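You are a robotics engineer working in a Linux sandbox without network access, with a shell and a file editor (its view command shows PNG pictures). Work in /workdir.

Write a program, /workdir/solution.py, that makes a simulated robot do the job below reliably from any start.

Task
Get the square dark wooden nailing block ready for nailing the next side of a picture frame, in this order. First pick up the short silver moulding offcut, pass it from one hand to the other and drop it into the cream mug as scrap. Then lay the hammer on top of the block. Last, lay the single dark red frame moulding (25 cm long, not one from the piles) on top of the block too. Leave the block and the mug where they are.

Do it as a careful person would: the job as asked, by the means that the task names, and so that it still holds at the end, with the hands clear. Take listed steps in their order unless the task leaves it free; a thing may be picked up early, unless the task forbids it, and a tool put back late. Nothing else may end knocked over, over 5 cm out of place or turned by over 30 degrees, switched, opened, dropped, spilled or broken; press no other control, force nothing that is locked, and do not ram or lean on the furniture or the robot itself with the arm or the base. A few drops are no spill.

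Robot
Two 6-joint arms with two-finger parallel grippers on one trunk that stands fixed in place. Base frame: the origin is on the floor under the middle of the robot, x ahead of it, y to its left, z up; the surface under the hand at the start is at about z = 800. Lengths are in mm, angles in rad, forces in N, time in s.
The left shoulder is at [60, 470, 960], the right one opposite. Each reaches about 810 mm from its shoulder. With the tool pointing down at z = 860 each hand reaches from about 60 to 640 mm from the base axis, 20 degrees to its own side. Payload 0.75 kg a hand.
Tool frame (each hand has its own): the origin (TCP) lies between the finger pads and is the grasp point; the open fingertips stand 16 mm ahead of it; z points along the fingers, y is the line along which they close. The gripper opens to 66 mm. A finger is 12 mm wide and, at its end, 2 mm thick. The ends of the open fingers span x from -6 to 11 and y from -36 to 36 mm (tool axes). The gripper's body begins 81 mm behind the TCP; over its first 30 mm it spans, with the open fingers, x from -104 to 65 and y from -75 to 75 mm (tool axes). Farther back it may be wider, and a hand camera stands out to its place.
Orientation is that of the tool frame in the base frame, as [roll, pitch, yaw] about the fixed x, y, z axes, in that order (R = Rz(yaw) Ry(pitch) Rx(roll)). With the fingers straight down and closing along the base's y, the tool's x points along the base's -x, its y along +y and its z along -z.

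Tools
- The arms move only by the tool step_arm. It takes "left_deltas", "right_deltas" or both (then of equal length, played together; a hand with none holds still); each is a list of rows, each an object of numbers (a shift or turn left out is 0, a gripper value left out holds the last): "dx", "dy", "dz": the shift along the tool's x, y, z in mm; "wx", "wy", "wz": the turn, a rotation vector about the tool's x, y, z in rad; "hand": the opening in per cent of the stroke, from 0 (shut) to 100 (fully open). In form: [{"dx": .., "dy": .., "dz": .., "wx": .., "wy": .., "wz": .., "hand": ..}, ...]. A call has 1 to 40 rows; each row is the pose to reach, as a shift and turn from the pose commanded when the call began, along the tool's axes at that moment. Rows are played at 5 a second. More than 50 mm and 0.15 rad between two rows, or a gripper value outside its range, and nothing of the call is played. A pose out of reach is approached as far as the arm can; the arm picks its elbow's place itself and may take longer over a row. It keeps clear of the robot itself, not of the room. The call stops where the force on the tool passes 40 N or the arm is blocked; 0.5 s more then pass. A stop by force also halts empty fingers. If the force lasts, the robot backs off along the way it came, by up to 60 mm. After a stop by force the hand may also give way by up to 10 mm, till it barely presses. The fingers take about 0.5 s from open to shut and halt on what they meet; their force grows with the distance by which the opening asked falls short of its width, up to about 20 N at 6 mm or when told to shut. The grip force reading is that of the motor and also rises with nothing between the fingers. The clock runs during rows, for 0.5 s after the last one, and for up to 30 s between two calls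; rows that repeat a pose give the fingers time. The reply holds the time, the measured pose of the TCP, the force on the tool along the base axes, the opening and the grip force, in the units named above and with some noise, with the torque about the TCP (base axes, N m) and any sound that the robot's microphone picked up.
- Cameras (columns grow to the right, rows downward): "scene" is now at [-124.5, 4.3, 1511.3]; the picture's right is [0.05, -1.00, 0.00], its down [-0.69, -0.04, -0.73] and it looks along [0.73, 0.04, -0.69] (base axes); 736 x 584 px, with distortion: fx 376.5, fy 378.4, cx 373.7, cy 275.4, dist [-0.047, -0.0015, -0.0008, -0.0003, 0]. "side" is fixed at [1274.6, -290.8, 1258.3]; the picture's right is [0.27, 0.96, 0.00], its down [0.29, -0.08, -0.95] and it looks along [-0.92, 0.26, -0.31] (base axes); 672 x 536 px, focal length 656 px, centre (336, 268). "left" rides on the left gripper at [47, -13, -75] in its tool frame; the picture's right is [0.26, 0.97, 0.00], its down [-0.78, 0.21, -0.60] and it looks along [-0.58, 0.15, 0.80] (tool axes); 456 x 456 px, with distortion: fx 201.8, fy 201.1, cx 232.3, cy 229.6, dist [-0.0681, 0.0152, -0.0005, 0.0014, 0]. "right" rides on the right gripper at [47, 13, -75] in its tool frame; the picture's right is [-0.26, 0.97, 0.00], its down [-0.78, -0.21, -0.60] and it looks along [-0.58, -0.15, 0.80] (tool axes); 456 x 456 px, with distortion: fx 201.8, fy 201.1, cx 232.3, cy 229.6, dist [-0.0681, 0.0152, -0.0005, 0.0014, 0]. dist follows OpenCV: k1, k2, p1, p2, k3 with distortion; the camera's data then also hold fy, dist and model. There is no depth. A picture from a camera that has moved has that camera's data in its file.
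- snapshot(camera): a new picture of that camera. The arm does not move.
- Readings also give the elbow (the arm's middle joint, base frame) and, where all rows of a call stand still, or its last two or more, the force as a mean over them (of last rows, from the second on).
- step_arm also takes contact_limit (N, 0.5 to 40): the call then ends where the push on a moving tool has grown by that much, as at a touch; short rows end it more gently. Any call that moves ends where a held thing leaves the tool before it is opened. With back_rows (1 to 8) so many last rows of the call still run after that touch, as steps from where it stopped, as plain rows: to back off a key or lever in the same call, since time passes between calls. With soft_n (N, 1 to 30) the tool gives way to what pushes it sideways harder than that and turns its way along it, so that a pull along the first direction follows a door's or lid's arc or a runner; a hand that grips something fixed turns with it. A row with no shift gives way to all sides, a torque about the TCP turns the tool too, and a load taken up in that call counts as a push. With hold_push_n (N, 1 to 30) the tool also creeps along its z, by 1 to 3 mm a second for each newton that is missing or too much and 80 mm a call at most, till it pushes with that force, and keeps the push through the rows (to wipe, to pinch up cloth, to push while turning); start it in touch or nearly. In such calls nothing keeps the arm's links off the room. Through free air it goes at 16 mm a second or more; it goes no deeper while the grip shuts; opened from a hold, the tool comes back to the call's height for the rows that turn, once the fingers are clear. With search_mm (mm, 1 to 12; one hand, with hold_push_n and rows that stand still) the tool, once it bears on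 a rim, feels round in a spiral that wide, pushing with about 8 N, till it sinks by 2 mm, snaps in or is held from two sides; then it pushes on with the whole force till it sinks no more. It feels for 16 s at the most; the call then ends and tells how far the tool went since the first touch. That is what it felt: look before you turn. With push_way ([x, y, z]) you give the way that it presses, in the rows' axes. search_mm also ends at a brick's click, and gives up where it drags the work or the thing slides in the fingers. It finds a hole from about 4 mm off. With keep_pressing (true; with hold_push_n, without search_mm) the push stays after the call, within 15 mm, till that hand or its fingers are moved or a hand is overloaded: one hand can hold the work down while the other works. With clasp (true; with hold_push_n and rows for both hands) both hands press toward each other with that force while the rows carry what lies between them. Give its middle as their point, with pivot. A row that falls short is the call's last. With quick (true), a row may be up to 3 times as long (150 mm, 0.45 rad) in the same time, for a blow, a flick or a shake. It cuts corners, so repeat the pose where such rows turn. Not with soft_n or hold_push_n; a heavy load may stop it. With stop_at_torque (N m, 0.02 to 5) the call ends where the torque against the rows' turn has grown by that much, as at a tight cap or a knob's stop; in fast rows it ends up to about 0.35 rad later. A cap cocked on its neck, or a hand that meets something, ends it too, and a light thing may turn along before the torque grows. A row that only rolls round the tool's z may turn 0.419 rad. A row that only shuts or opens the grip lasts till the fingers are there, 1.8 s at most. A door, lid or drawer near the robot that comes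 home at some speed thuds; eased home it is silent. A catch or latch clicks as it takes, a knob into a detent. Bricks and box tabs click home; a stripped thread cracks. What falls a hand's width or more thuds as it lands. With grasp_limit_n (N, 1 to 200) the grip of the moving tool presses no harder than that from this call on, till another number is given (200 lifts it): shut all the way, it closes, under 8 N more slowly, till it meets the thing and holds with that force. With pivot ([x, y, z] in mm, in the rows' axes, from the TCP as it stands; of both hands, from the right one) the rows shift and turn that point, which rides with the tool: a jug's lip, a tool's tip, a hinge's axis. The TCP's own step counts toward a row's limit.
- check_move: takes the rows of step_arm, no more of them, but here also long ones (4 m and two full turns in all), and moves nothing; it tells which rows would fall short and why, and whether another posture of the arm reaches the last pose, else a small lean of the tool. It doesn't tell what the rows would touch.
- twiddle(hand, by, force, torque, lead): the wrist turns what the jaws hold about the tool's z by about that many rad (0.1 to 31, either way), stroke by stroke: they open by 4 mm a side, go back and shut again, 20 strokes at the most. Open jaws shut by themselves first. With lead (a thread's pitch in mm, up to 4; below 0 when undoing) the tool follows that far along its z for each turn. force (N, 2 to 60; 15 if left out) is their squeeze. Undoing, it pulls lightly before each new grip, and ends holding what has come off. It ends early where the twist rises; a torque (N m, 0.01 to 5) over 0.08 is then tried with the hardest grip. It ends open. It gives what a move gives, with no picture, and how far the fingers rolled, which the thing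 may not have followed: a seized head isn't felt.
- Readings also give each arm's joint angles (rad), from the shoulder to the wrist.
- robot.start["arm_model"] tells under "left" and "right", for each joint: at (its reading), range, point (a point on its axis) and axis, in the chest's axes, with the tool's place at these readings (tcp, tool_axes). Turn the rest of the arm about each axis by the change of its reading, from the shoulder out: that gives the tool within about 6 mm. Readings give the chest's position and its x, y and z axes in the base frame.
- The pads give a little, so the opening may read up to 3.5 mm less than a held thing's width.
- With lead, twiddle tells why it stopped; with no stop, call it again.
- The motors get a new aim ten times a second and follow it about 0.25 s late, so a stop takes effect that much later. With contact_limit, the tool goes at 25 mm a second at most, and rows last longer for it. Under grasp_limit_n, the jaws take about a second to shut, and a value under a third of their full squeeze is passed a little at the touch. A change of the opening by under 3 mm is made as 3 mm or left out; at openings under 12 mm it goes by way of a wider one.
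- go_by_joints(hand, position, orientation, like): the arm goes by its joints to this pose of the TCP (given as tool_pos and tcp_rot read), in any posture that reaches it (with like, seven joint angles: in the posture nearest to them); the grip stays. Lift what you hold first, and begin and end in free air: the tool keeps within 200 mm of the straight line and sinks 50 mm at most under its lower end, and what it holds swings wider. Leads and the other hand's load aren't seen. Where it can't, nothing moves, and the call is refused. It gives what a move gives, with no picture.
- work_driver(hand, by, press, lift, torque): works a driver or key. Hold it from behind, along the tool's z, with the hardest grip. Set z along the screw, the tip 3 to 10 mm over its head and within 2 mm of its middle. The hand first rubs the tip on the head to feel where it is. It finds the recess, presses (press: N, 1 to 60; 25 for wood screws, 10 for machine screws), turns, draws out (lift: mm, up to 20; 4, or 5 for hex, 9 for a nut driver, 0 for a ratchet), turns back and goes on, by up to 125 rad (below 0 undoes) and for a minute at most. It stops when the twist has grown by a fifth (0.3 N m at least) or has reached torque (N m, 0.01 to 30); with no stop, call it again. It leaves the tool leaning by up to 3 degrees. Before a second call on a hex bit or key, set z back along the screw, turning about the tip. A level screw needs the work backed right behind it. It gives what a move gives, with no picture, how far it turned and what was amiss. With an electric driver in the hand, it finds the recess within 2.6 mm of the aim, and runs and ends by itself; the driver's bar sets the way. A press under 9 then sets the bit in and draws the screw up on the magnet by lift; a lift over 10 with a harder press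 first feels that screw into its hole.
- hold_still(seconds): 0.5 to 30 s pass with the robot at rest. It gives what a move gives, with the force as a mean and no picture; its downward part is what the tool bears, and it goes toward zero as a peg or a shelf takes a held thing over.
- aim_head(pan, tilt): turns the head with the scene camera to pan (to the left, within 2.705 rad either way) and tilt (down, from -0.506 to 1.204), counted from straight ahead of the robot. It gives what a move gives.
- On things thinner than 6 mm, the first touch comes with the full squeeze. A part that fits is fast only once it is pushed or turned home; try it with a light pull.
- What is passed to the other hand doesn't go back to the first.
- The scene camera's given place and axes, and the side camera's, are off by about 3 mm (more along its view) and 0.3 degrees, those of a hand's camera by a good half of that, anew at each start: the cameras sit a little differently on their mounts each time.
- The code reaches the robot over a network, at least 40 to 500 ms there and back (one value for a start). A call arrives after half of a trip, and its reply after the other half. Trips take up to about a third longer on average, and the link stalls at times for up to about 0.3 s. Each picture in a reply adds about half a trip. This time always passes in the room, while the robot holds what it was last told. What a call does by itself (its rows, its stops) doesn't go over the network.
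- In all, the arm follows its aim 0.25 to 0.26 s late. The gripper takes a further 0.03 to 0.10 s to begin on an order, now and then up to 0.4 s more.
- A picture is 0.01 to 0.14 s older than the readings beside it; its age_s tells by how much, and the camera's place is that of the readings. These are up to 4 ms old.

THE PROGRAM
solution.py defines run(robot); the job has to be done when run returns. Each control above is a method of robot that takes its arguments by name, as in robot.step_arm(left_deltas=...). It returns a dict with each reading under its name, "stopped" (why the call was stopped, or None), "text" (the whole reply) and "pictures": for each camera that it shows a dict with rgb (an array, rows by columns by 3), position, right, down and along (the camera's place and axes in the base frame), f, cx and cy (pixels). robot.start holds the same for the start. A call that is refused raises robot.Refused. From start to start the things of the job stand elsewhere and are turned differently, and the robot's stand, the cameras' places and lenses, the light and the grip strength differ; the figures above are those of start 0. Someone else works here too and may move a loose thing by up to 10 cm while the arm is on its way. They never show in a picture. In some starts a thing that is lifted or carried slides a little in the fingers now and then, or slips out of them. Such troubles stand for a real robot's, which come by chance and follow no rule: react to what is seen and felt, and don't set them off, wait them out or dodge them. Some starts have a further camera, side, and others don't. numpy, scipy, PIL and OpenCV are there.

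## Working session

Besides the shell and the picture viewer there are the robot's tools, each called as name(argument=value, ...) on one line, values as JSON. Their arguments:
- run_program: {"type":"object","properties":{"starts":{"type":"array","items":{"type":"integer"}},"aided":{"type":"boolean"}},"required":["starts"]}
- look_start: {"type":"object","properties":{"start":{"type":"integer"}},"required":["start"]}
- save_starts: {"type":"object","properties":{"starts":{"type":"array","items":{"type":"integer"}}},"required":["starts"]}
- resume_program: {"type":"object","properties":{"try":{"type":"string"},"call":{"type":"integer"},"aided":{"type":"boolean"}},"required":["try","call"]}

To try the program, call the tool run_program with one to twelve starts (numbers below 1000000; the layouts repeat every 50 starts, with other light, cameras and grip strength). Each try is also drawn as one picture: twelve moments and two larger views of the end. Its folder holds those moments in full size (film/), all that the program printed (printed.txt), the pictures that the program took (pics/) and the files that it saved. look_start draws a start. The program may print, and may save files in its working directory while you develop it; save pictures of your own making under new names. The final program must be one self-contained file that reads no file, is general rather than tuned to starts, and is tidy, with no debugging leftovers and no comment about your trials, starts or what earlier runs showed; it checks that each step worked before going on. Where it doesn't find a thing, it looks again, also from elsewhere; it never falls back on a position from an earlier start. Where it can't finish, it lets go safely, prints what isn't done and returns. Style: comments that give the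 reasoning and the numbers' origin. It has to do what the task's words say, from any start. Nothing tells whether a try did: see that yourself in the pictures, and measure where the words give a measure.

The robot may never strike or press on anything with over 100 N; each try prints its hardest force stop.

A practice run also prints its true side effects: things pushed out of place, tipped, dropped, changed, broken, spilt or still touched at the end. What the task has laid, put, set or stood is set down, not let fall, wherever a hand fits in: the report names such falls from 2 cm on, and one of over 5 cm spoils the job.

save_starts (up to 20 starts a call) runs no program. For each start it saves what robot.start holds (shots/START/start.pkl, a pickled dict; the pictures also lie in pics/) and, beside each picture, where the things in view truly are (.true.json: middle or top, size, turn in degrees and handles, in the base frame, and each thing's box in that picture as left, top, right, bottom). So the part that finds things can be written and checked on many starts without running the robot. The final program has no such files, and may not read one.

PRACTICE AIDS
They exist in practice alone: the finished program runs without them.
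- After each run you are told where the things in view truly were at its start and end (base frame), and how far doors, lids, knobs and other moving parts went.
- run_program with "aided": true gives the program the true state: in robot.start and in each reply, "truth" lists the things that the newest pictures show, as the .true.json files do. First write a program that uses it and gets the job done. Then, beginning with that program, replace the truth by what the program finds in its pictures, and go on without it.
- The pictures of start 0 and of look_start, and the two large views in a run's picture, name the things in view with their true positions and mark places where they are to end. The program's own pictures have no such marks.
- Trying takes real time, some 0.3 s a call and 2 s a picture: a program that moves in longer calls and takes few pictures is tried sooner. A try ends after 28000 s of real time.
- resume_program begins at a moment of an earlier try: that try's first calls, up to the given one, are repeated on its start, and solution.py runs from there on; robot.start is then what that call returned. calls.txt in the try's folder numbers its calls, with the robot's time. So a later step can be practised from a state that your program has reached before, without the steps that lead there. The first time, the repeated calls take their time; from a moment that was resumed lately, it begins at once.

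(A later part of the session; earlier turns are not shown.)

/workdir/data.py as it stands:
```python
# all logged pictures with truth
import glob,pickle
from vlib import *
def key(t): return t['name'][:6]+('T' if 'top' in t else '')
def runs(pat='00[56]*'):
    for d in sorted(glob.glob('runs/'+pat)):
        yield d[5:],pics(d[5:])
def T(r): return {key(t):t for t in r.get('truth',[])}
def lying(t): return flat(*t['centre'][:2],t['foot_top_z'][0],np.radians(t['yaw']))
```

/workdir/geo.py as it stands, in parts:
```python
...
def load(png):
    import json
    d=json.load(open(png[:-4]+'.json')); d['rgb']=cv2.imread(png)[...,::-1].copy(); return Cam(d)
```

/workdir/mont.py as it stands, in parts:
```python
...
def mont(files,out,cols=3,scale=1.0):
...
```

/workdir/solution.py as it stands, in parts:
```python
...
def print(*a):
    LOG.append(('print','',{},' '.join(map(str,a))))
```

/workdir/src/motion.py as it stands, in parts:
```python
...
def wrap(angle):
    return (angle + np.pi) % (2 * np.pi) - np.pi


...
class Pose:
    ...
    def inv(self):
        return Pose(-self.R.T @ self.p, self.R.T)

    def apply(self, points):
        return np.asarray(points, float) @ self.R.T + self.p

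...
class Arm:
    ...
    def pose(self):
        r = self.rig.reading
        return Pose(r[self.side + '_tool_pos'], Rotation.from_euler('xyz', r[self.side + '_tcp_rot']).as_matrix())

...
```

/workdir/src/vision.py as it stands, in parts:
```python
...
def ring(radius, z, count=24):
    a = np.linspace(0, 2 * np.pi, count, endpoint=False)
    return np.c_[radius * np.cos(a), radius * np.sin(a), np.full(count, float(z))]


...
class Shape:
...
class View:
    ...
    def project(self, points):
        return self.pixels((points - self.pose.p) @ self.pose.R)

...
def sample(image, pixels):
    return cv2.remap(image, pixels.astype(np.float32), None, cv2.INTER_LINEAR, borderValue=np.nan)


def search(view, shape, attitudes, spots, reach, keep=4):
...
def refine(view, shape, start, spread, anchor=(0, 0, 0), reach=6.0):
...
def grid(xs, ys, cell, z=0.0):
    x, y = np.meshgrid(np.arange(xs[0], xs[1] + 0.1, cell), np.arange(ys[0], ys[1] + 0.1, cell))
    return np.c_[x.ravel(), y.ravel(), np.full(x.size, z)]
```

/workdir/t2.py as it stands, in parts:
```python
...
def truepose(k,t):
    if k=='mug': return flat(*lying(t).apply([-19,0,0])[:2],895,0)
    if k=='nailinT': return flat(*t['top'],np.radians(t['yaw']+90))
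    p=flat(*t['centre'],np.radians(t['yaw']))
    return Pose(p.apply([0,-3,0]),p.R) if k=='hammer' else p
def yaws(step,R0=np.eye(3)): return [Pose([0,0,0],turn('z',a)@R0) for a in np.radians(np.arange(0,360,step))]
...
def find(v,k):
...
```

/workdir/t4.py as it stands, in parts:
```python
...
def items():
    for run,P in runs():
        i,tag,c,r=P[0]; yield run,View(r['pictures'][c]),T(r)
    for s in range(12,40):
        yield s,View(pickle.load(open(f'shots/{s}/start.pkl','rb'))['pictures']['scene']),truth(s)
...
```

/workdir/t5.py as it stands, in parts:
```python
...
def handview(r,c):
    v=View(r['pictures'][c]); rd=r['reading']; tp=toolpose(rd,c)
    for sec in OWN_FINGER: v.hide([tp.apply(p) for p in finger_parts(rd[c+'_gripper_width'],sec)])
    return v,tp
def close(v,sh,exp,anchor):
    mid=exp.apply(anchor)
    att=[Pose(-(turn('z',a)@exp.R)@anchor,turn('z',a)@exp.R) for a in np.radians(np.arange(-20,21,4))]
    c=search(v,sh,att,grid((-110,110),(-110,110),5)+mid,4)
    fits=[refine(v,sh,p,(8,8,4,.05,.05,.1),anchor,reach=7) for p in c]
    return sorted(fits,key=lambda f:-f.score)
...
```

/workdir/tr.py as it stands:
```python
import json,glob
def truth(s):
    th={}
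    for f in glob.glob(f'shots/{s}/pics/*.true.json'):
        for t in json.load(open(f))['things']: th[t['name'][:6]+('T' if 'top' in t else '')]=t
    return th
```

View /workdir/v/m.png

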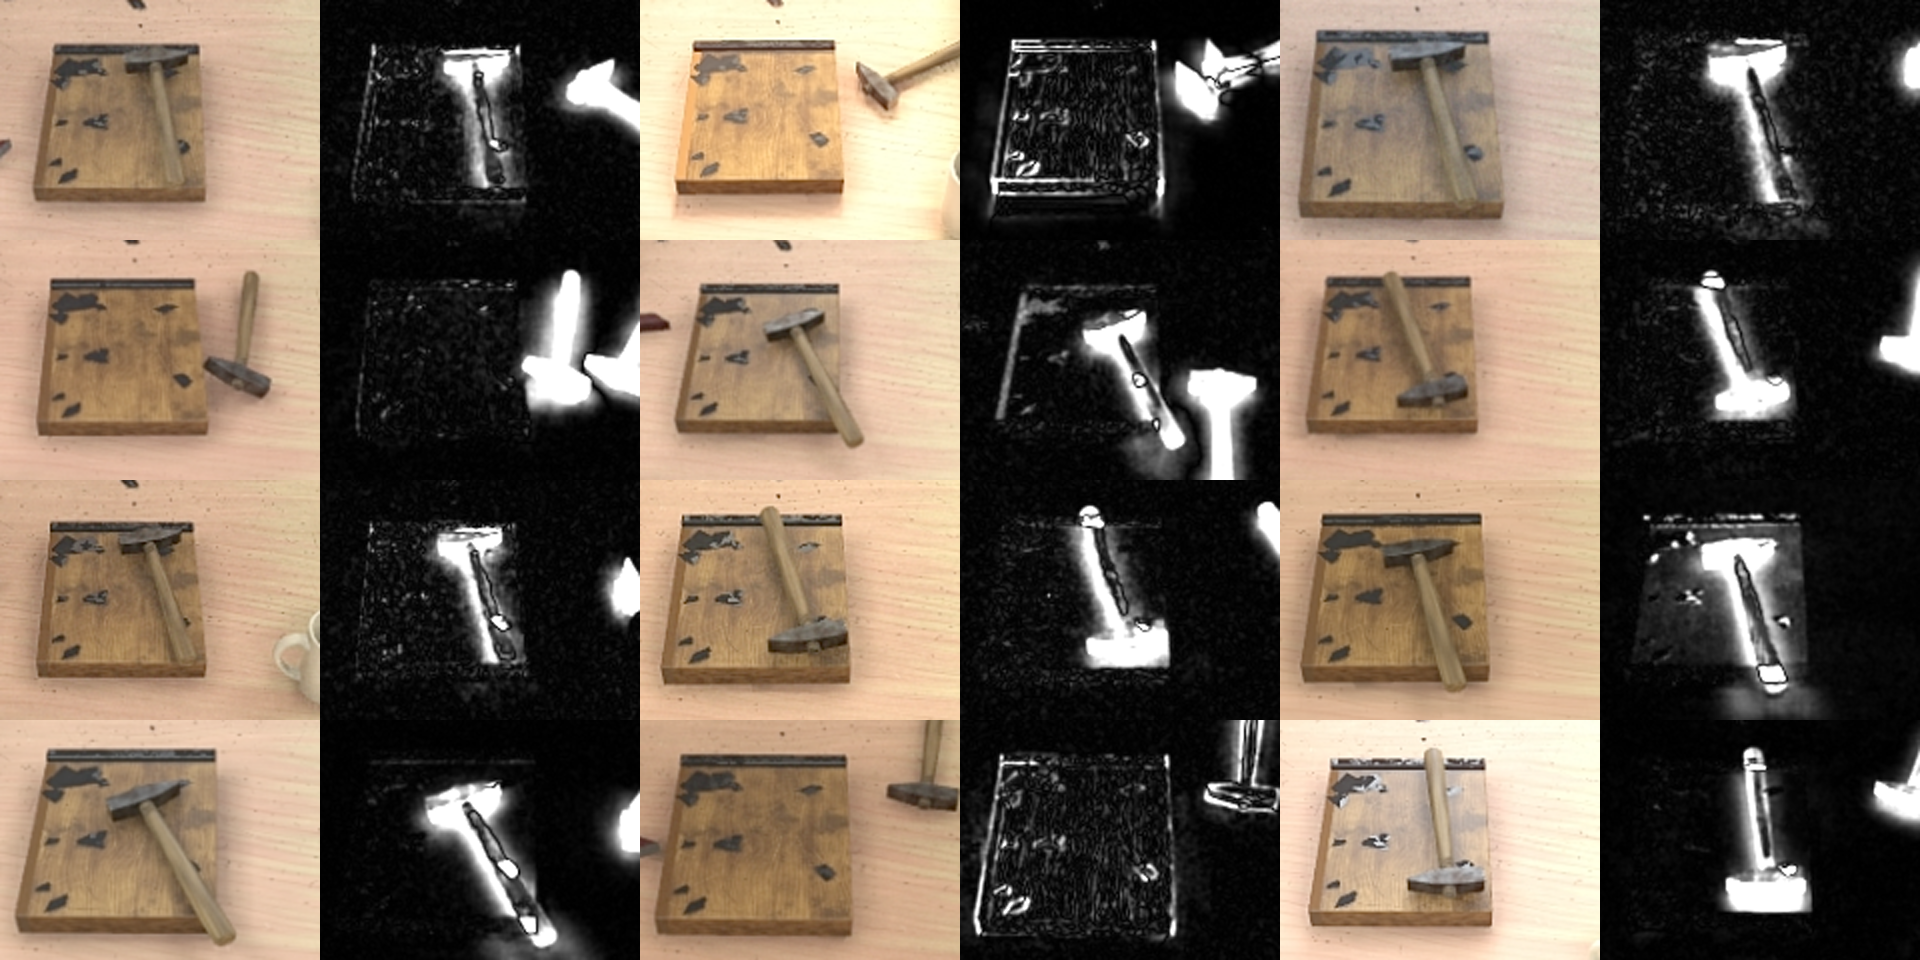

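```bash
cd /workdir && cat > t12.py <<'E'
from t2 import *
o=[];o2=[]
def g(d,k): return cv2.cvtColor(np.clip(128+d*k,0,255).astype(np.uint8),cv2.COLOR_GRAY2BGR)
for run,P in runs():
    D={(tag,c):r for i,tag,c,r in P}
    if run[9:] in ('3','8','11'): continue
    b=View(D['hammerlaid','scene']['pictures']['scene'])
    c=b.project(truepose('nailinT',T(D['dropped','scene'])['nailinT']).p).astype(int)
    sl=np.s_[c[1]-55:c[1]+65,c[0]-60:c[0]+100]
    h=View(D['hammerlaid','right']['pictures']['right'])
    row=[]
    for w in ((1,-1,0),(1,0,-1)):
        d=(b.log@np.array(w,np.float32))[sl]; row.append(cv2.resize(g(d-np.median(d[30:90,30:90]),900 if w[1] else 300),None,fx=2,fy=2))
    row.append(gam(h.rgb)[:240,70:390])
    for w in ((1,-1,0),(1,0,-1)):
        d=(h.log@np.array(w,np.float32))[:240,70:390]; row.append(g(d-np.median(d[:150]),900 if w[1] else 300))
    o+=row
mont(o[:30],'v/m.png',5,1)
E
python t12.py
```

```text
(no output)
```

View /workdir/v/m.png

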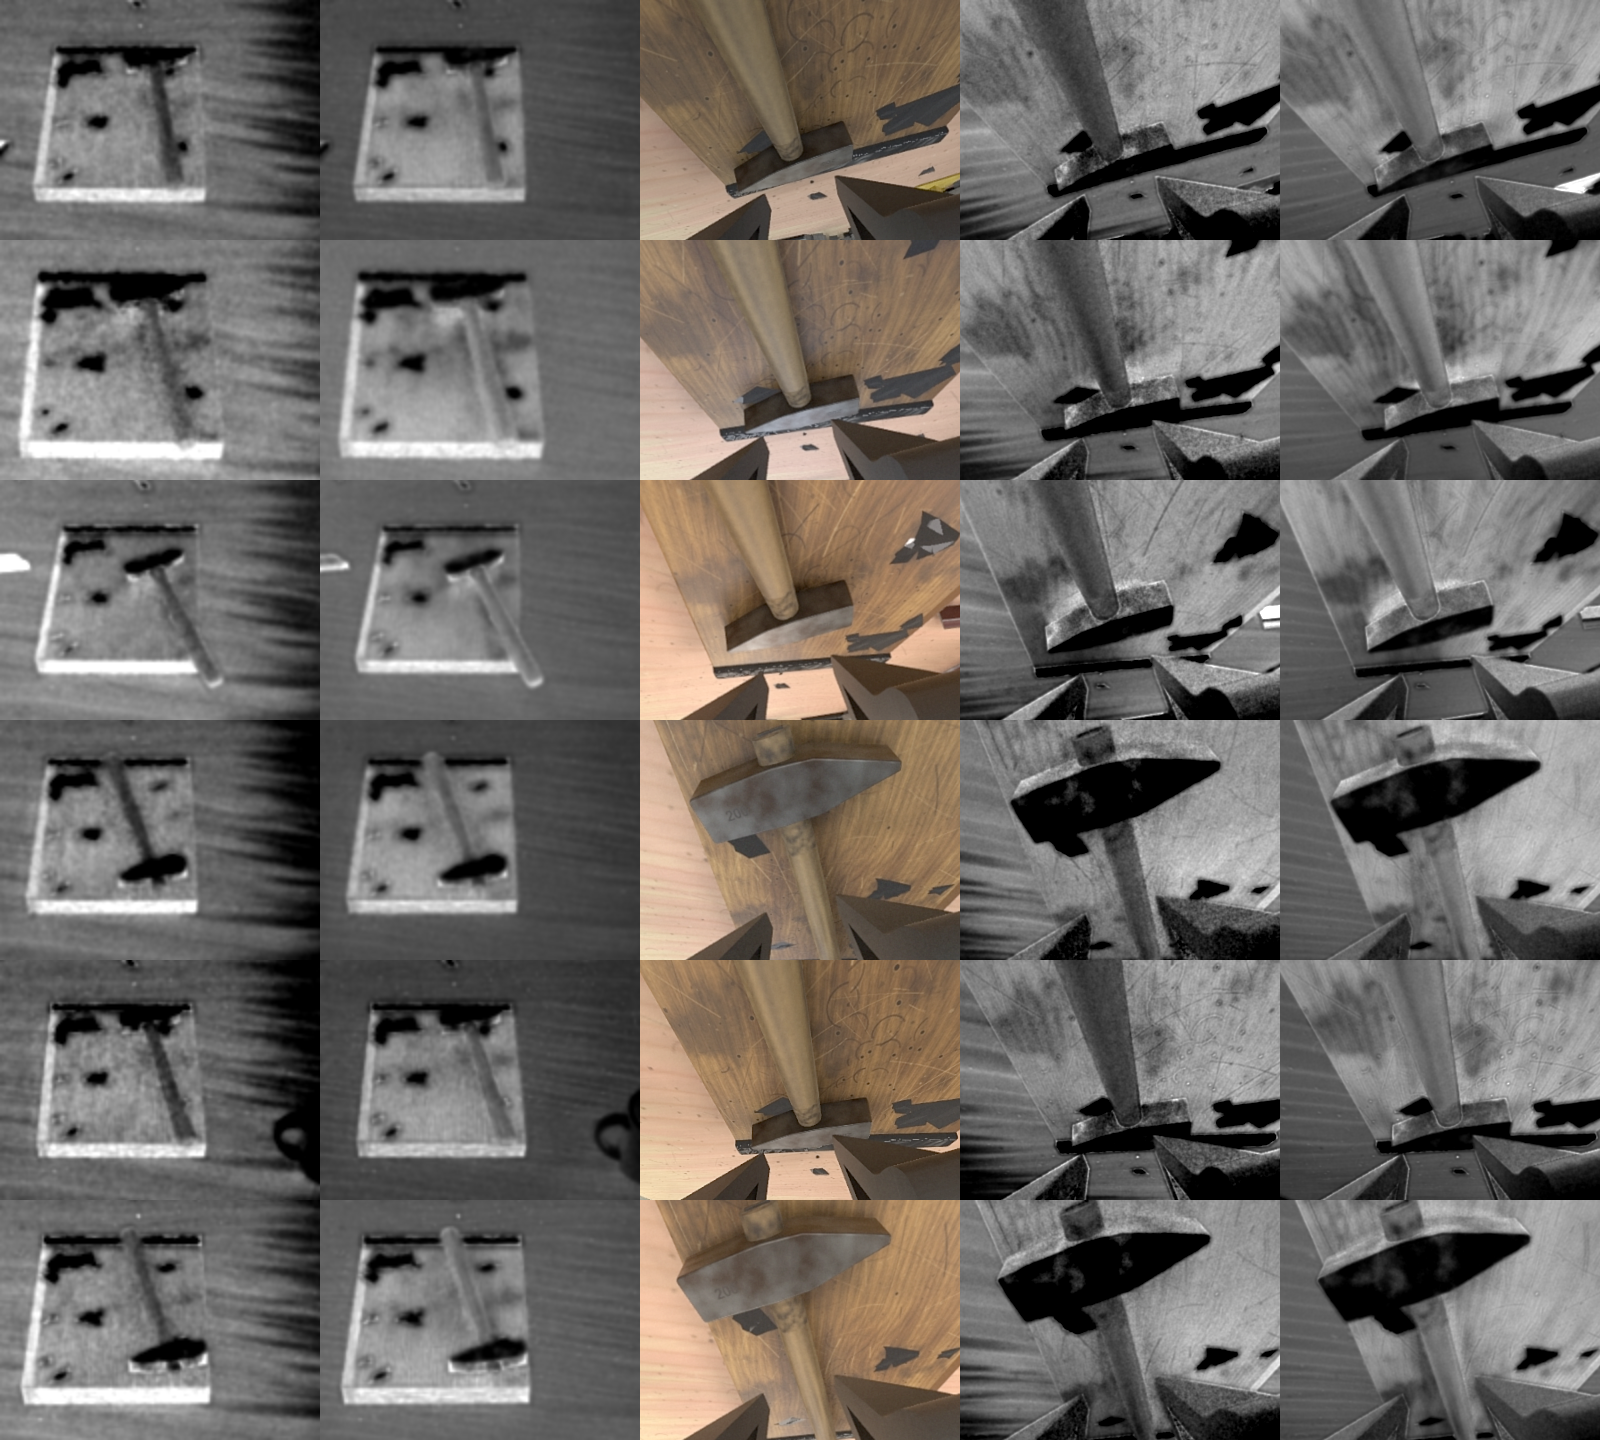

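```bash
cd /workdir
python t5.py twenty 35; python - <<'E'
import pickle,numpy as np
s=pickle.load(open('shots/0/start.pkl','rb'))
m=s['arm_model']['right']
for k in m: print(k,m[k])
from tr import truth
import json,glob
names={}
for st in range(40):
    th={}
    for f in glob.glob(f'shots/{st}/pics/*.true.json'):
        for t in json.load(open(f))['things']: th[t['name']]=t
    for n,t in th.items(): names.setdefault(n,[]).append(t)
for n,l in names.items():
    c=np.array([t.get('centre',t.get('top')) for t in l]); print(n[:50],len(l),c.min(0),c.max(0),l[0].get('size'))
E
```

```text
14 | -22   4  -4 r -1  1  3 q0.91 s1.0 | -20   4  -4 r -1  2  3 q1.00 s0.8 | -17   4  -4 r -1  2  3 q1.00 s0.8 | -21   3  -3 r -0  2  4 q1.00 s0.7  0.1s
3  |   1   6  -3 r  1 -1 -3 q1.00 s0.9 |   6   6  -4 r  1  0 -3 q1.00 s0.8 |   5   4  -3 r  0  1 -3 q1.00 s0.8 |  17   4  -5 r  1  3 -2 q0.99 s0.7  0.1s
10 | -10  -5  -4 r -1  0  1 q1.00 s0.7 | -10  -4  -4 r -0  1  1 q1.00 s0.7 |  -6  -3  -5 r -0  2  1 q1.00 s0.7 |  -1  -3  -3 r -0  3  1 q0.99 s0.6  0.1s
11 |  -6   0  -4 r -1  0  5 q1.00 s0.7 | -18   2  -6 r -0 -2  5 q1.00 s0.7 | -12   3  -5 r -0  0  4 q1.00 s0.6 | -10   5  -4 r -0  0  4 q1.00 s0.6  0.1s
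17 | -16  -1  -2 r -1  0  0 q1.00 s0.8 |  -9  -1  -4 r -1  0 -0 q1.00 s0.7 |  -9  -1  -3 r -1  1 -1 q0.98 s0.7 |  -8  -1  -2 r  1  1 -2 q0.97 s0.6  0.1s
2  |  -0   3  -2 r -1  1 -3 q1.00 s0.8 |   0   3  -2 r -1  1 -3 q0.99 s0.8 |   7   3  -4 r  1  2 -3 q1.00 s0.7 |   5   3  -3 r  1  1 -3 q1.00 s0.7  0.1s
4  |   9  -1  -2 r -0  1 -1 q0.99 s0.7 |   6  -0  -1 r -0  0 -1 q1.00 s0.7 |   9  -1  -1 r  0  0 -1 q1.00 s0.7 |   7  -1  -0 r  0 -0 -1 q0.98 s0.6  0.1s
5  |  28   1  -3 r -0  1  2 q0.99 s0.7 |  27   2  -4 r -1 -1  2 q0.99 s0.7 |  21   1   1 r  1 -1  2 q1.00 s0.7 |  15   2   2 r  1 -3  2 q1.00 s0.6  0.1s
6  |  -6   4  -2 r -0 -0  0 q1.00 s0.7 |  -5   2  -1 r -0 -0  0 q1.00 s0.6 |  -7   0  -1 r  0 -0  0 q1.00 s0.6 | -14  -1  -1 r -0 -0  1 q1.00 s0.6  0.1s
7  |   8  -0  -2 r -1 -0 -1 q0.95 s0.9 |   7  -1  -1 r -0 -0 -1 q1.00 s0.8 |   4  -1  -0 r -0 -1 -1 q1.00 s0.7 |  11  -2  -1 r  1 -0 -1 q1.00 s0.7  0.1s
8  |   5  -0  -3 r -1  0 -1 q1.00 s0.8 |   5   0  -3 r  1 -0 -1 q1.00 s0.8 |   7   1  -3 r  1  0 -1 q1.00 s0.8 |  10   1  -5 r -0  0 -1 q1.00 s0.7  0.1s
9  |   1   9  -4 r  2 -0 -7 q1.00 s0.9 |   2   7  -4 r  1 -0 -8 q0.94 s0.8 |   7   5  -5 r  1  2 -7 q0.98 s0.8 |  18   3  -6 r  1  3 -7 q0.99 s0.7  0.1s
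at [1.04441, 0.1967, 0.0, 1.12801, -0.00192, 1.82719, 1.04318]
range [[-3.05433, 3.05433], [-1.81514, 1.22173], [0.0, 0.0], [0.03491, 3.10669], [-3.05433, 3.05433], [-1.8326, 2.19911], [-3.05433, 3.05433]]
point [[60.0, -470.0, -48.1], [60.0, -470.0, 0.0], [60.0, -470.0, 0.0], [118.8, -368.8, 282.6], [216.3, -201.1, 331.3], [265.0, -117.2, 355.7], [264.6, -118.3, 250.9]]
axis [[0.0, 0.0, 1.0], [-0.8646, 0.5024, 0.0], [0.0, 0.0, 0.0], [-0.8646, 0.5024, 0.0], [0.4873, 0.8386, 0.2436], [-0.8644, 0.5028, -0.0019], [-0.0036, -0.0099, -0.9999]]
slides [False, False, False, False, False, False, False]
tcp [264.4, -119.2, 155.9]
tool_axes [[-1.0, 0.0001, 0.0028], [0.0001, 1.0, -0.0099], [-0.0028, -0.0099, -0.9999]]
silver moulding offcut 40 [234. 198. 809.] [521. 480. 809.] [100.0, 30.0, 18.0]
mug 40 [ 273. -423.  847.] [ 433. -113.  847.] [116.0, 78.0, 95.0]
hammer 40 [ 385. -354.  810.] [710. -82. 810.] [234.0, 87.0, 21.0]
nailing block 40 [530.   0. 818.] [580. 100. 818.] [206.0, 250.0, 37.0]
twenty-five centimetre red frame moulding 40 [370. 155. 809.] [606. 377. 809.] [251.0, 30.0, 18.0]
drill speed switch 6 [ 423. -587.  826.] [ 473. -537.  826.] None
drill clutch ring 2 [ 487. -568.  825.] [ 487. -568.  825.] None
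cordless drill 2 [ 423. -610.  825.] [ 423. -610.  825.] [100.0, 52.0, 144.0]
```

```bash
cd /workdir && cat > t13.py <<'E'
from t2 import *
# plan view of the table from one parked scene picture, in the block's frame
o=[]
for run,P in runs('006_start[47]'):
    i,tag,c,r=P[0]; v=View(r['pictures'][c]); b=truepose('nailinT',T(r)['nailinT'])
    X,Y=np.meshgrid(np.arange(450,-350,-1.25),np.arange(750,-800,-1.25),indexing='ij')
    pts=np.stack([X+b.p[0],Y+b.p[1],0*X+800],-1)
    im=gam(cv2.remap(v.rgb,v.project(pts).astype(np.float32),None,cv2.INTER_CUBIC))
    from tr import truth
    for s in range(40):
        t=truth(s); bb=np.array(t['nailinT']['top'])
        for k,col,half in (('twenty',(0,0,255),125),('hammer',(255,0,0),117),('silver',(0,160,0),50)):
            p=lying(t[k]).apply([[-half,0,0],[half,0,0]])-bb
            q=[(int((750-y)/1.25),int((450-x)/1.25)) for x,y,_ in p]; cv2.line(im,q[0],q[1],col,1,cv2.LINE_AA)
            if k=='hammer': cv2.circle(im,q[0],4,col,-1)
        x,y,_=truepose('mug',t['mug']).p-bb; cv2.circle(im,(int((750-y)/1.25),int((450-x)/1.25)),31,(0,255,255),1)
    for x in range(-300,451,100): cv2.putText(im,str(x),(0,int((450-x)/1.25)),0,.4,(0,255,0))
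    for y in range(-700,751,100): cv2.putText(im,str(y),(int((750-y)/1.25),10),0,.4,(0,255,0))
    o.append(im); print(run,b.p)
mont(o[:1],'v/m.png',1,1.3)
E
python t13.py
```

```text
006_start4 [522.   0. 830.]
006_start7 [522. 100. 830.]
```

View /workdir/v/m.png

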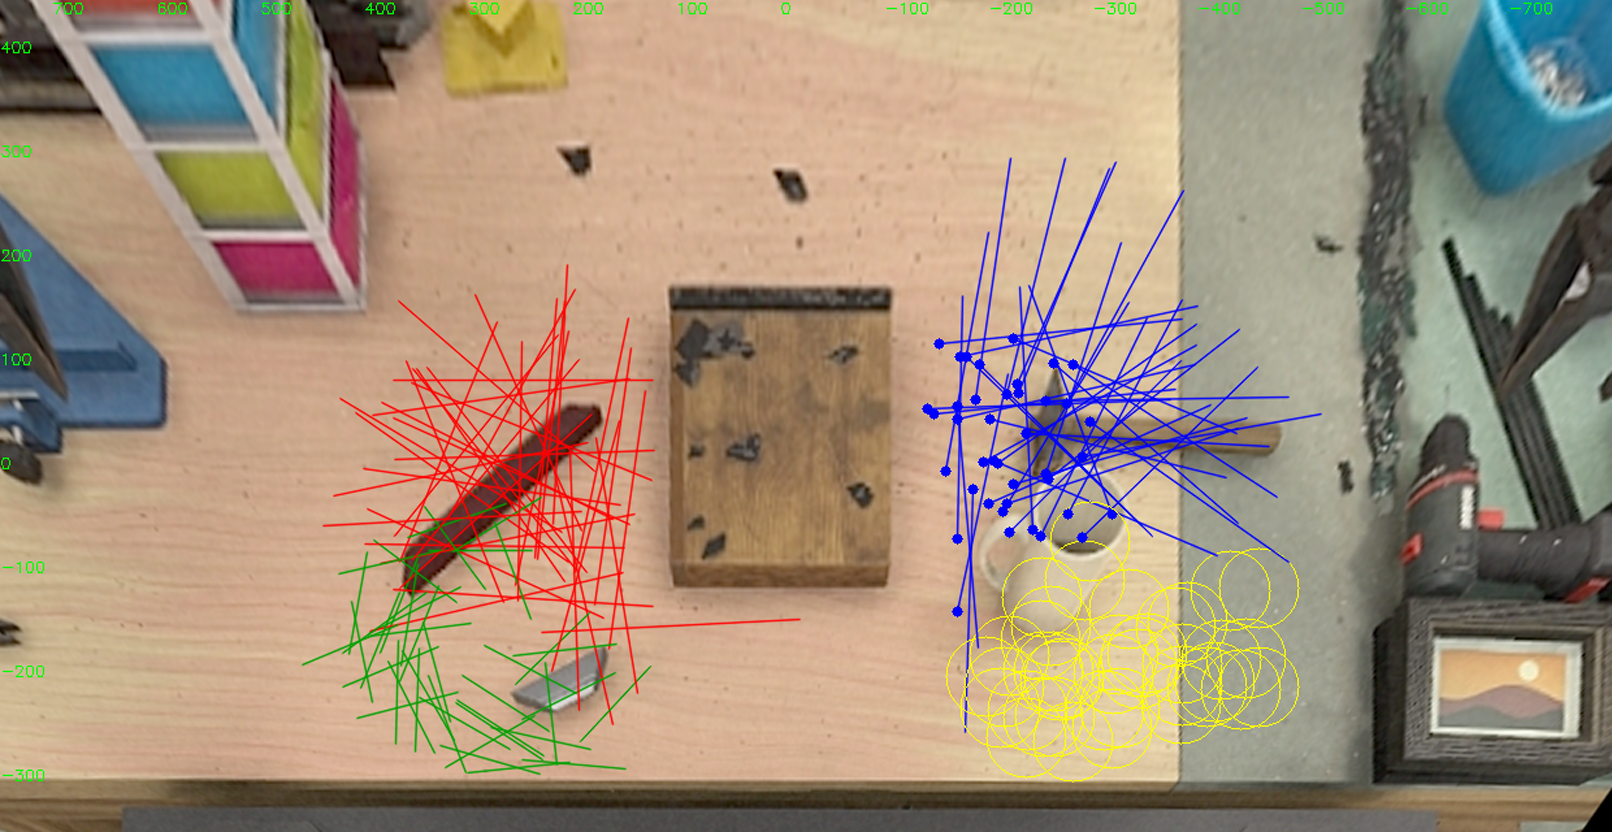

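```bash
cd /workdir && cat > t14.py <<'E'
from t5 import *
cols=[(3,-3,.6),(2.5,-2.5,.3),(3,-3,0),(2,-2.6,.6),(2.5,-3,.9)]
for run,P in runs():
    D={(tag,c):r for i,tag,c,r in P}; line=run[9:].ljust(3); l2='   '
    r=D['hammerlaid','scene']; v=View(r['pictures']['scene']); tp=truepose('hammer',T(r)['hammer']); b=truepose('nailinT',T(r)['nailinT'])
    for col in cols:
        sh=Shape('h',HAMMER.parts,col)
        c=search(v,sh,yaws(6),grid((-200,200),(-250,200),7)+[b.p[0],b.p[1],tp.p[2]],6,keep=8)
        fits=sorted([refine(v,sh,p,(6,6,1,.01,.01,.1),reach=8) for p in c],key=lambda f:-f.score); f=fits[0]
        far=[g.score for g in fits if np.linalg.norm(g.pose.apply([-60,0,0])-f.pose.apply([-60,0,0]))>30]
        line+='| %4.0f %3.0f %4.0f q%.2f %.2f/%.2f'%(*(f.pose.p-tp.p)[:2],np.degrees(wrap(f.pose.yaw-tp.yaw)),f.quality,f.score,far[0] if far else 0)
        if tp.p[2]>830:
            h,tool=handview(D['hammerlaid','right'],'right'); a=np.array([-60.,0,0])
            fits=close(h,sh,tp,a); f=fits[0]
            far=[g.score for g in fits if np.linalg.norm(g.pose.apply([-60,0,0])-f.pose.apply([-60,0,0]))>30]
            l2+='| %4.0f %3.0f %4.0f q%.2f %.2f/%.2f'%(*(tp.inv().apply(f.pose.apply(a))-a)[:2],np.degrees(wrap(f.pose.yaw-tp.yaw)),f.quality,f.score,far[0] if far else 0)
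    print(line); print(l2)
print('mug')
pts=grid((-30,30),(-30,30),2); pts=pts[np.hypot(*pts[:,:2].T)<30]
for run,P in runs():
    D={(tag,c):r for i,tag,c,r in P}; S=[]
    for tag in ('survey','dropped','hammerlaid'):
        v=View(D[tag,'scene']['pictures']['scene']); f=find(v,'mug'); tp=truepose('mug',T(D[tag,'scene'])['mug'])
        f=min(f,key=lambda f:np.linalg.norm(f.pose.p-tp.p))
        S.append(sample(v.log,v.project(f.pose.apply(pts))[None])[0])
    print(run,[ (np.round((np.abs(a-b).max(1)>.12).mean(),2),np.round(np.percentile(np.abs(a-b).max(1),95),2)) for a,b in ((S[0],S[1]),(S[1],S[2]))])
E
python t14.py | sed 's/np.float..//g'
```

```text
14 |   75  34   83 q0.68 0.99/0.93|   -2  -2   -1 q0.64 0.92/0.87|   -3   0   -0 q0.86 1.18/1.03|   -3   0   -0 q0.72 1.01/0.84|   75  35   84 q0.64 0.93/0.87
   |  -33 -27   -3 q0.53 0.71/0.70|  -30   3  -17 q0.38 0.53/0.52|  -14 -15    3 q0.63 0.82/0.61|  -21 -16    4 q0.52 0.69/0.50|  -27   6    1 q0.49 0.68/0.60
3  |   42 227  -32 q0.71 1.01/0.99|  -96 326 -117 q0.56 0.82/0.77|  -95 324 -116 q0.63 0.92/0.81|   14 222  151 q0.54 0.80/0.73|   52 262  -39 q0.48 0.73/0.68
   
10 |  124  24 -102 q0.73 1.06/1.02|  122  24 -104 q0.70 1.01/0.96|    9  -1    1 q0.67 0.97/0.86|    9   3   -0 q0.71 1.00/0.75|  124  24 -102 q0.73 1.05/0.94
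   |   -9 -67  -19 q0.58 0.77/0.76|   -9 -67  -19 q0.48 0.65/0.56|  -10  -1    2 q0.55 0.73/0.00|  -12  -3   -1 q0.60 0.78/0.48|  -66 -89  -17 q0.51 0.67/0.61
11 |   14  -4   -0 q0.85 1.19/1.09|   15  -4   -1 q0.80 1.10/1.07|   86 146  -81 q0.76 1.07/0.92|   24  -6    5 q0.56 0.82/0.80|   14  -4   -0 q0.81 1.13/1.06
   
17 |  166  56   67 q0.76 1.10/1.09|  167  55   68 q0.75 1.07/1.04|    7   2   -1 q0.83 1.14/0.99|    6   2   -1 q0.70 0.98/0.77|  166  56   66 q0.74 1.07/1.06
   |   -7   3   11 q0.58 0.77/0.57|   -6 -10    1 q0.72 0.93/0.71|   -8 -10    1 q0.83 1.08/0.59|   -8 -10    1 q0.70 0.90/0.49|   -4 -12   -2 q0.62 0.81/0.50
2  |    2  19    4 q0.85 1.17/1.09|    7  10   -0 q0.75 1.05/0.99|   18  11   -0 q0.81 1.13/1.06|   18  11   -0 q0.70 0.98/0.90|    2  18    4 q0.77 1.07/1.00
   |  -36  18   -2 q0.56 0.74/0.73|    5   2   -1 q0.52 0.76/0.72|    5   2   -2 q0.67 0.94/0.85|    1   2   -3 q0.62 0.88/0.70|    0   3   -3 q0.55 0.81/0.54
4  |  -19   8    2 q0.72 1.02/0.99|   11  -5   -5 q0.68 0.97/0.94|   14   3   -0 q0.91 1.25/0.96|    9   2    0 q0.77 1.07/0.84|  127  38 -103 q0.65 0.95/0.92
   |  -29 -25   -9 q0.53 0.72/0.58|  -28 -25   -9 q0.42 0.59/0.54|  -10 -15   -2 q0.75 0.96/0.52|  -13 -15   -2 q0.58 0.75/0.60|    5 -15   -1 q0.52 0.70/0.60
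5  |   -3  14    7 q0.86 1.19/1.06|  105  21 -100 q0.71 1.02/0.97|    4   4    4 q0.66 0.95/0.94|   16   6    0 q0.57 0.83/0.75|   -3  12    6 q0.79 1.09/0.99
   |   11  16   14 q0.43 0.64/0.57|    8   6    1 q0.44 0.68/0.52|    8   6    1 q0.56 0.83/0.66|    4   6    1 q0.51 0.75/0.55|   -1  12    5 q0.47 0.68/0.55
6  |  164  28   78 q0.75 1.09/1.03|    7   4    1 q0.84 1.16/1.06|    9   5    0 q0.96 1.31/0.96|    9   4    0 q0.79 1.08/0.85|  163  28   78 q0.73 1.06/0.98
   |   -4 -28  -20 q0.49 0.66/0.66|    3   7    1 q0.59 0.77/0.00|   -2   7    1 q0.79 1.01/0.00|   -3   7    1 q0.66 0.85/0.76|    6   6    2 q0.57 0.75/0.47
7  |  163  41   64 q0.75 1.09/1.03|   -1  -4   -2 q0.78 1.09/1.06|    6   1   -1 q0.94 1.27/1.02|   -1  -1   -1 q0.76 1.05/0.86|  163  41   63 q0.74 1.07/1.02
   |    4   3    2 q0.71 0.92/0.49|    2  -0   -3 q0.71 0.91/0.49|   -4  -0   -2 q0.87 1.10/0.98|   -1  -0   -3 q0.72 0.91/0.88|    0  -2   -6 q0.69 0.90/0.46
8  |   -8   2    0 q1.00 1.37/1.11|  -43 201  -78 q0.76 1.08/1.08|  -51 196  -81 q0.72 1.03/0.96|  -51 196  -81 q0.52 0.78/0.73|   -8   2    0 q0.99 1.34/1.10
   
9  |   94  18  -95 q0.71 1.02/1.02|   93  16  -95 q0.65 0.93/0.90|    3 -17   -6 q0.58 0.85/0.80|  -90 -54  -90 q0.44 0.68/0.66|   94  18  -95 q0.68 0.97/0.91
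   |   -6   9    5 q0.56 0.77/0.65|   -6  10    6 q0.44 0.63/0.53|    1  14    7 q0.52 0.71/0.64|   -0 112   -9 q0.54 0.70/0.67|   -0  -1    0 q0.64 0.89/0.44
mug
005_start14 [((0.0), (0.03)), ((0.0), (0.03))]
005_start3 [((0.54), (0.25)), ((0.0), (0.01))]
006_start10 [((0.54), (0.28)), ((0.0), (0.04))]
006_start11 [((1.0), (0.65)), ((0.0), (0.03))]
006_start17 [((0.63), (0.33)), ((0.05), (0.12))]
006_start2 [((0.87), (0.49)), ((0.0), (0.04))]
006_start4 [((0.52), (0.3)), ((0.01), (0.06))]
006_start5 [((0.0), (0.03)), ((0.0), (0.03))]
006_start6 [((0.86), (0.54)), ((0.0), (0.02))]
006_start7 [((0.64), (0.6)), ((0.0), (0.02))]
006_start8 [((0.8), (0.56)), ((0.0), (0.03))]
006_start9 [((0.77), (0.4)), ((0.02), (0.08))]
```

```bash
cd /workdir && cat > t15.py <<'E'
from t5 import *
def comp(v,b,k1,k2,off):
    def level(img,pts): return np.nanmedian(sample(np.where(v.visible>0,img,np.nan).astype(np.float32),v.project(pts)[None]))
    B=v.log[...,2]; RG=v.log[...,0]-v.log[...,1]
    f=np.maximum(k1*(B-level(B,b.apply(ring(190,-30,60)))),k2*(RG-level(RG,b.apply(grid((-100,100),(-90,90),15))))+off)
    def feature(shape,blur=0):
        im=cv2.GaussianBlur(f,(0,0),blur) if blur else f
        return np.where(v.visible>0,im,np.nan).astype(np.float32)
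    v.feature=feature; return f
o=[]
for run,P in runs():
    D={(tag,c):r for i,tag,c,r in P}; line=run[9:].ljust(3); l2='   '
    r=D['hammerlaid','scene']; v=View(r['pictures']['scene']); tp=truepose('hammer',T(r)['hammer']); b=truepose('nailinT',T(r)['nailinT'])
    for col in ((.6,3,0),(1,3,0),(1,4,0),(1.5,4,0),(1.5,4,-.2)):
        sh=HAMMER; F=comp(v,b,*col)
        c=search(v,sh,yaws(6),grid((-200,200),(-330,200),7)+[b.p[0],b.p[1],tp.p[2]],6,keep=8)
        fits=sorted([refine(v,sh,p,(6,6,1,.01,.01,.1),reach=8) for p in c],key=lambda f:-f.score); f=fits[0]
        far=[g.score for g in fits if np.linalg.norm(g.pose.apply([-60,0,0])-f.pose.apply([-60,0,0]))>30]
        line+='| %4.0f %3.0f %4.0f q%.2f %.2f/%.2f'%(*(f.pose.p-tp.p)[:2],np.degrees(wrap(f.pose.yaw-tp.yaw)),f.quality,f.score,far[0] if far else 0)
        if col==(1,3,0):
            cc=v.project(b.p).astype(int); im=cv2.cvtColor(np.clip(190+F*200,0,255).astype(np.uint8),cv2.COLOR_GRAY2BGR)[cc[1]-55:cc[1]+65,cc[0]-60:cc[0]+100]; o.append(im)
        if tp.p[2]>830:
            h,tool=handview(D['hammerlaid','right'],'right'); a=np.array([-60.,0,0]); comp(h,b,*col)
            fits=close(h,sh,tp,a); f=fits[0]
            far=[g.score for g in fits if np.linalg.norm(g.pose.apply([-60,0,0])-f.pose.apply([-60,0,0]))>30]
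            l2+='| %4.0f %3.0f %4.0f q%.2f %.2f/%.2f'%(*(tp.inv().apply(f.pose.apply(a))-a)[:2],np.degrees(wrap(f.pose.yaw-tp.yaw)),f.quality,f.score,far[0] if far else 0)
    print(line); print(l2)
mont(o,'v/m.png',4,2)
E
python t15.py
```

```text
14 |   -0   1    0 q0.88 1.20/0.96|   -2   0   -0 q0.86 1.19/1.00|   -2   0   -0 q0.89 1.23/1.03|   -3  -0   -1 q0.88 1.22/1.06|    2   0   -0 q0.90 1.25/1.07
   |  -30   6    0 q0.50 0.67/0.65|  -27   4    2 q0.59 0.78/0.74|  -12 -29   -2 q0.66 0.86/0.77|  -11 -29   -2 q0.66 0.87/0.85|  -11 -29   -2 q0.68 0.90/0.83
3  |   19  -3    2 q0.75 1.06/0.98|   19   2    6 q0.78 1.10/0.93|   19   1    6 q0.80 1.13/0.99|  -14 -14   -2 q0.81 1.14/1.05|  -14 -14   -2 q0.79 1.12/1.09
   
10 |  125  56   82 q0.70 1.00/0.98|  124  56   82 q0.72 1.02/0.98|    9  -1    1 q0.74 1.05/1.05|  124  56   82 q0.77 1.09/1.05|  123  56   79 q0.76 1.09/1.04
   |  -10  -2    3 q0.58 0.77/0.58|  -11  -2    3 q0.57 0.76/0.58|  -22  -2   -1 q0.55 0.74/0.64|  -11  -2    3 q0.64 0.85/0.65|  -22  -2   -1 q0.55 0.74/0.69
11 |   88 179  -80 q0.76 1.07/1.05|   88 179  -80 q0.76 1.08/1.06|   88 179  -80 q0.77 1.10/1.07|   89 179  -80 q0.77 1.10/1.08|   17 -10    0 q0.82 1.14/1.13
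   
17 |    8   2   -1 q0.83 1.14/0.99|    7   2   -1 q0.84 1.15/0.99|    7   2   -1 q0.89 1.22/1.02|    7   2   -1 q0.88 1.21/1.03|    9   2   -1 q0.89 1.22/1.11
   |   -7 -10    1 q0.56 0.74/0.73|   -8 -10    1 q0.58 0.77/0.70|   -7 -10    1 q0.57 0.76/0.75|   -8 -10    1 q0.60 0.80/0.74|   -9 -10    1 q0.63 0.84/0.72
2  |   16  10   -0 q0.89 1.22/1.08|   18  11   -1 q0.87 1.19/1.11|   17  11   -1 q0.90 1.24/1.15|   18  11   -1 q0.89 1.23/1.15|   17  11   -0 q0.90 1.25/1.17
   |    5   2   -2 q0.64 0.90/0.80|    5   2   -2 q0.68 0.94/0.78|    5   2   -2 q0.71 1.00/0.79|    5   2   -2 q0.73 1.01/0.82|    1   2   -2 q0.77 1.07/0.86
4  |   11   2   -0 q0.90 1.23/0.99|   11   2   -0 q0.90 1.24/1.00|   11   2   -0 q0.90 1.26/1.04|   11   2   -0 q0.90 1.25/1.04|   13   2   -0 q0.91 1.26/1.07
   |    6 -31   -7 q0.55 0.74/0.68|    7 -30   -5 q0.59 0.79/0.68|    6 -30   -6 q0.65 0.86/0.75|    7 -29   -6 q0.61 0.82/0.71|    6 -30   -7 q0.69 0.92/0.80
5  |  106  54 -101 q0.69 0.99/0.98|  109  20 -100 q0.66 0.96/0.92|  106  19 -101 q0.71 1.03/0.99|  108  20 -100 q0.74 1.06/1.01|  106  54 -102 q0.77 1.10/1.05
   |    8   6    1 q0.56 0.83/0.65|    8   6    1 q0.57 0.84/0.66|    8   6    1 q0.60 0.89/0.72|    8   6    1 q0.62 0.90/0.72|    8   6    1 q0.61 0.89/0.72
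6  |    9   5    0 q0.95 1.31/1.07|    9   5    0 q0.95 1.31/1.11|    9   5    0 q0.96 1.33/1.13|    9   5    0 q0.96 1.33/1.15|    9   5    0 q0.96 1.33/1.14
   |   -2   7    1 q0.82 1.04/0.37|    4   6    2 q0.84 1.07/0.00|   -1   7    1 q0.89 1.14/0.00|    6   6    2 q0.89 1.13/1.01|   -2   7    1 q0.89 1.13/0.00
7  |    5   1   -2 q0.93 1.27/1.10|    5   1   -2 q0.93 1.26/1.11|    5   0   -2 q0.93 1.28/1.12|    4  -0   -2 q0.93 1.28/1.13|    1  -1   -1 q0.83 1.16/1.13
   |  -26  23   -6 q0.49 0.66/0.61|  -28  20   -4 q0.61 0.81/0.68|  -28  21   -5 q0.57 0.76/0.74|  -27  23   -7 q0.63 0.83/0.77|  -26  20   -4 q0.73 0.95/0.84
8  |   -1  -4    2 q0.81 1.12/1.11|   -1  -4    1 q0.82 1.13/1.08|   -1  -4    2 q0.84 1.17/1.11|   -1  -4    1 q0.84 1.17/1.12|   -2  -3    2 q0.92 1.27/1.16
   
9  |   10  -9   -1 q0.64 0.93/0.78|   10  -9   -1 q0.66 0.95/0.78|   10  -9   -1 q0.69 0.99/0.83|   10  -9   -1 q0.70 1.00/0.87|    7  -9   -0 q0.77 1.09/0.89
   |    6  -1   -0 q0.42 0.65/0.60|    4  -4    1 q0.48 0.74/0.55|    3  14    6 q0.58 0.79/0.49|    4  -4    1 q0.54 0.81/0.53|    5  -3    1 q0.52 0.79/0.51
```

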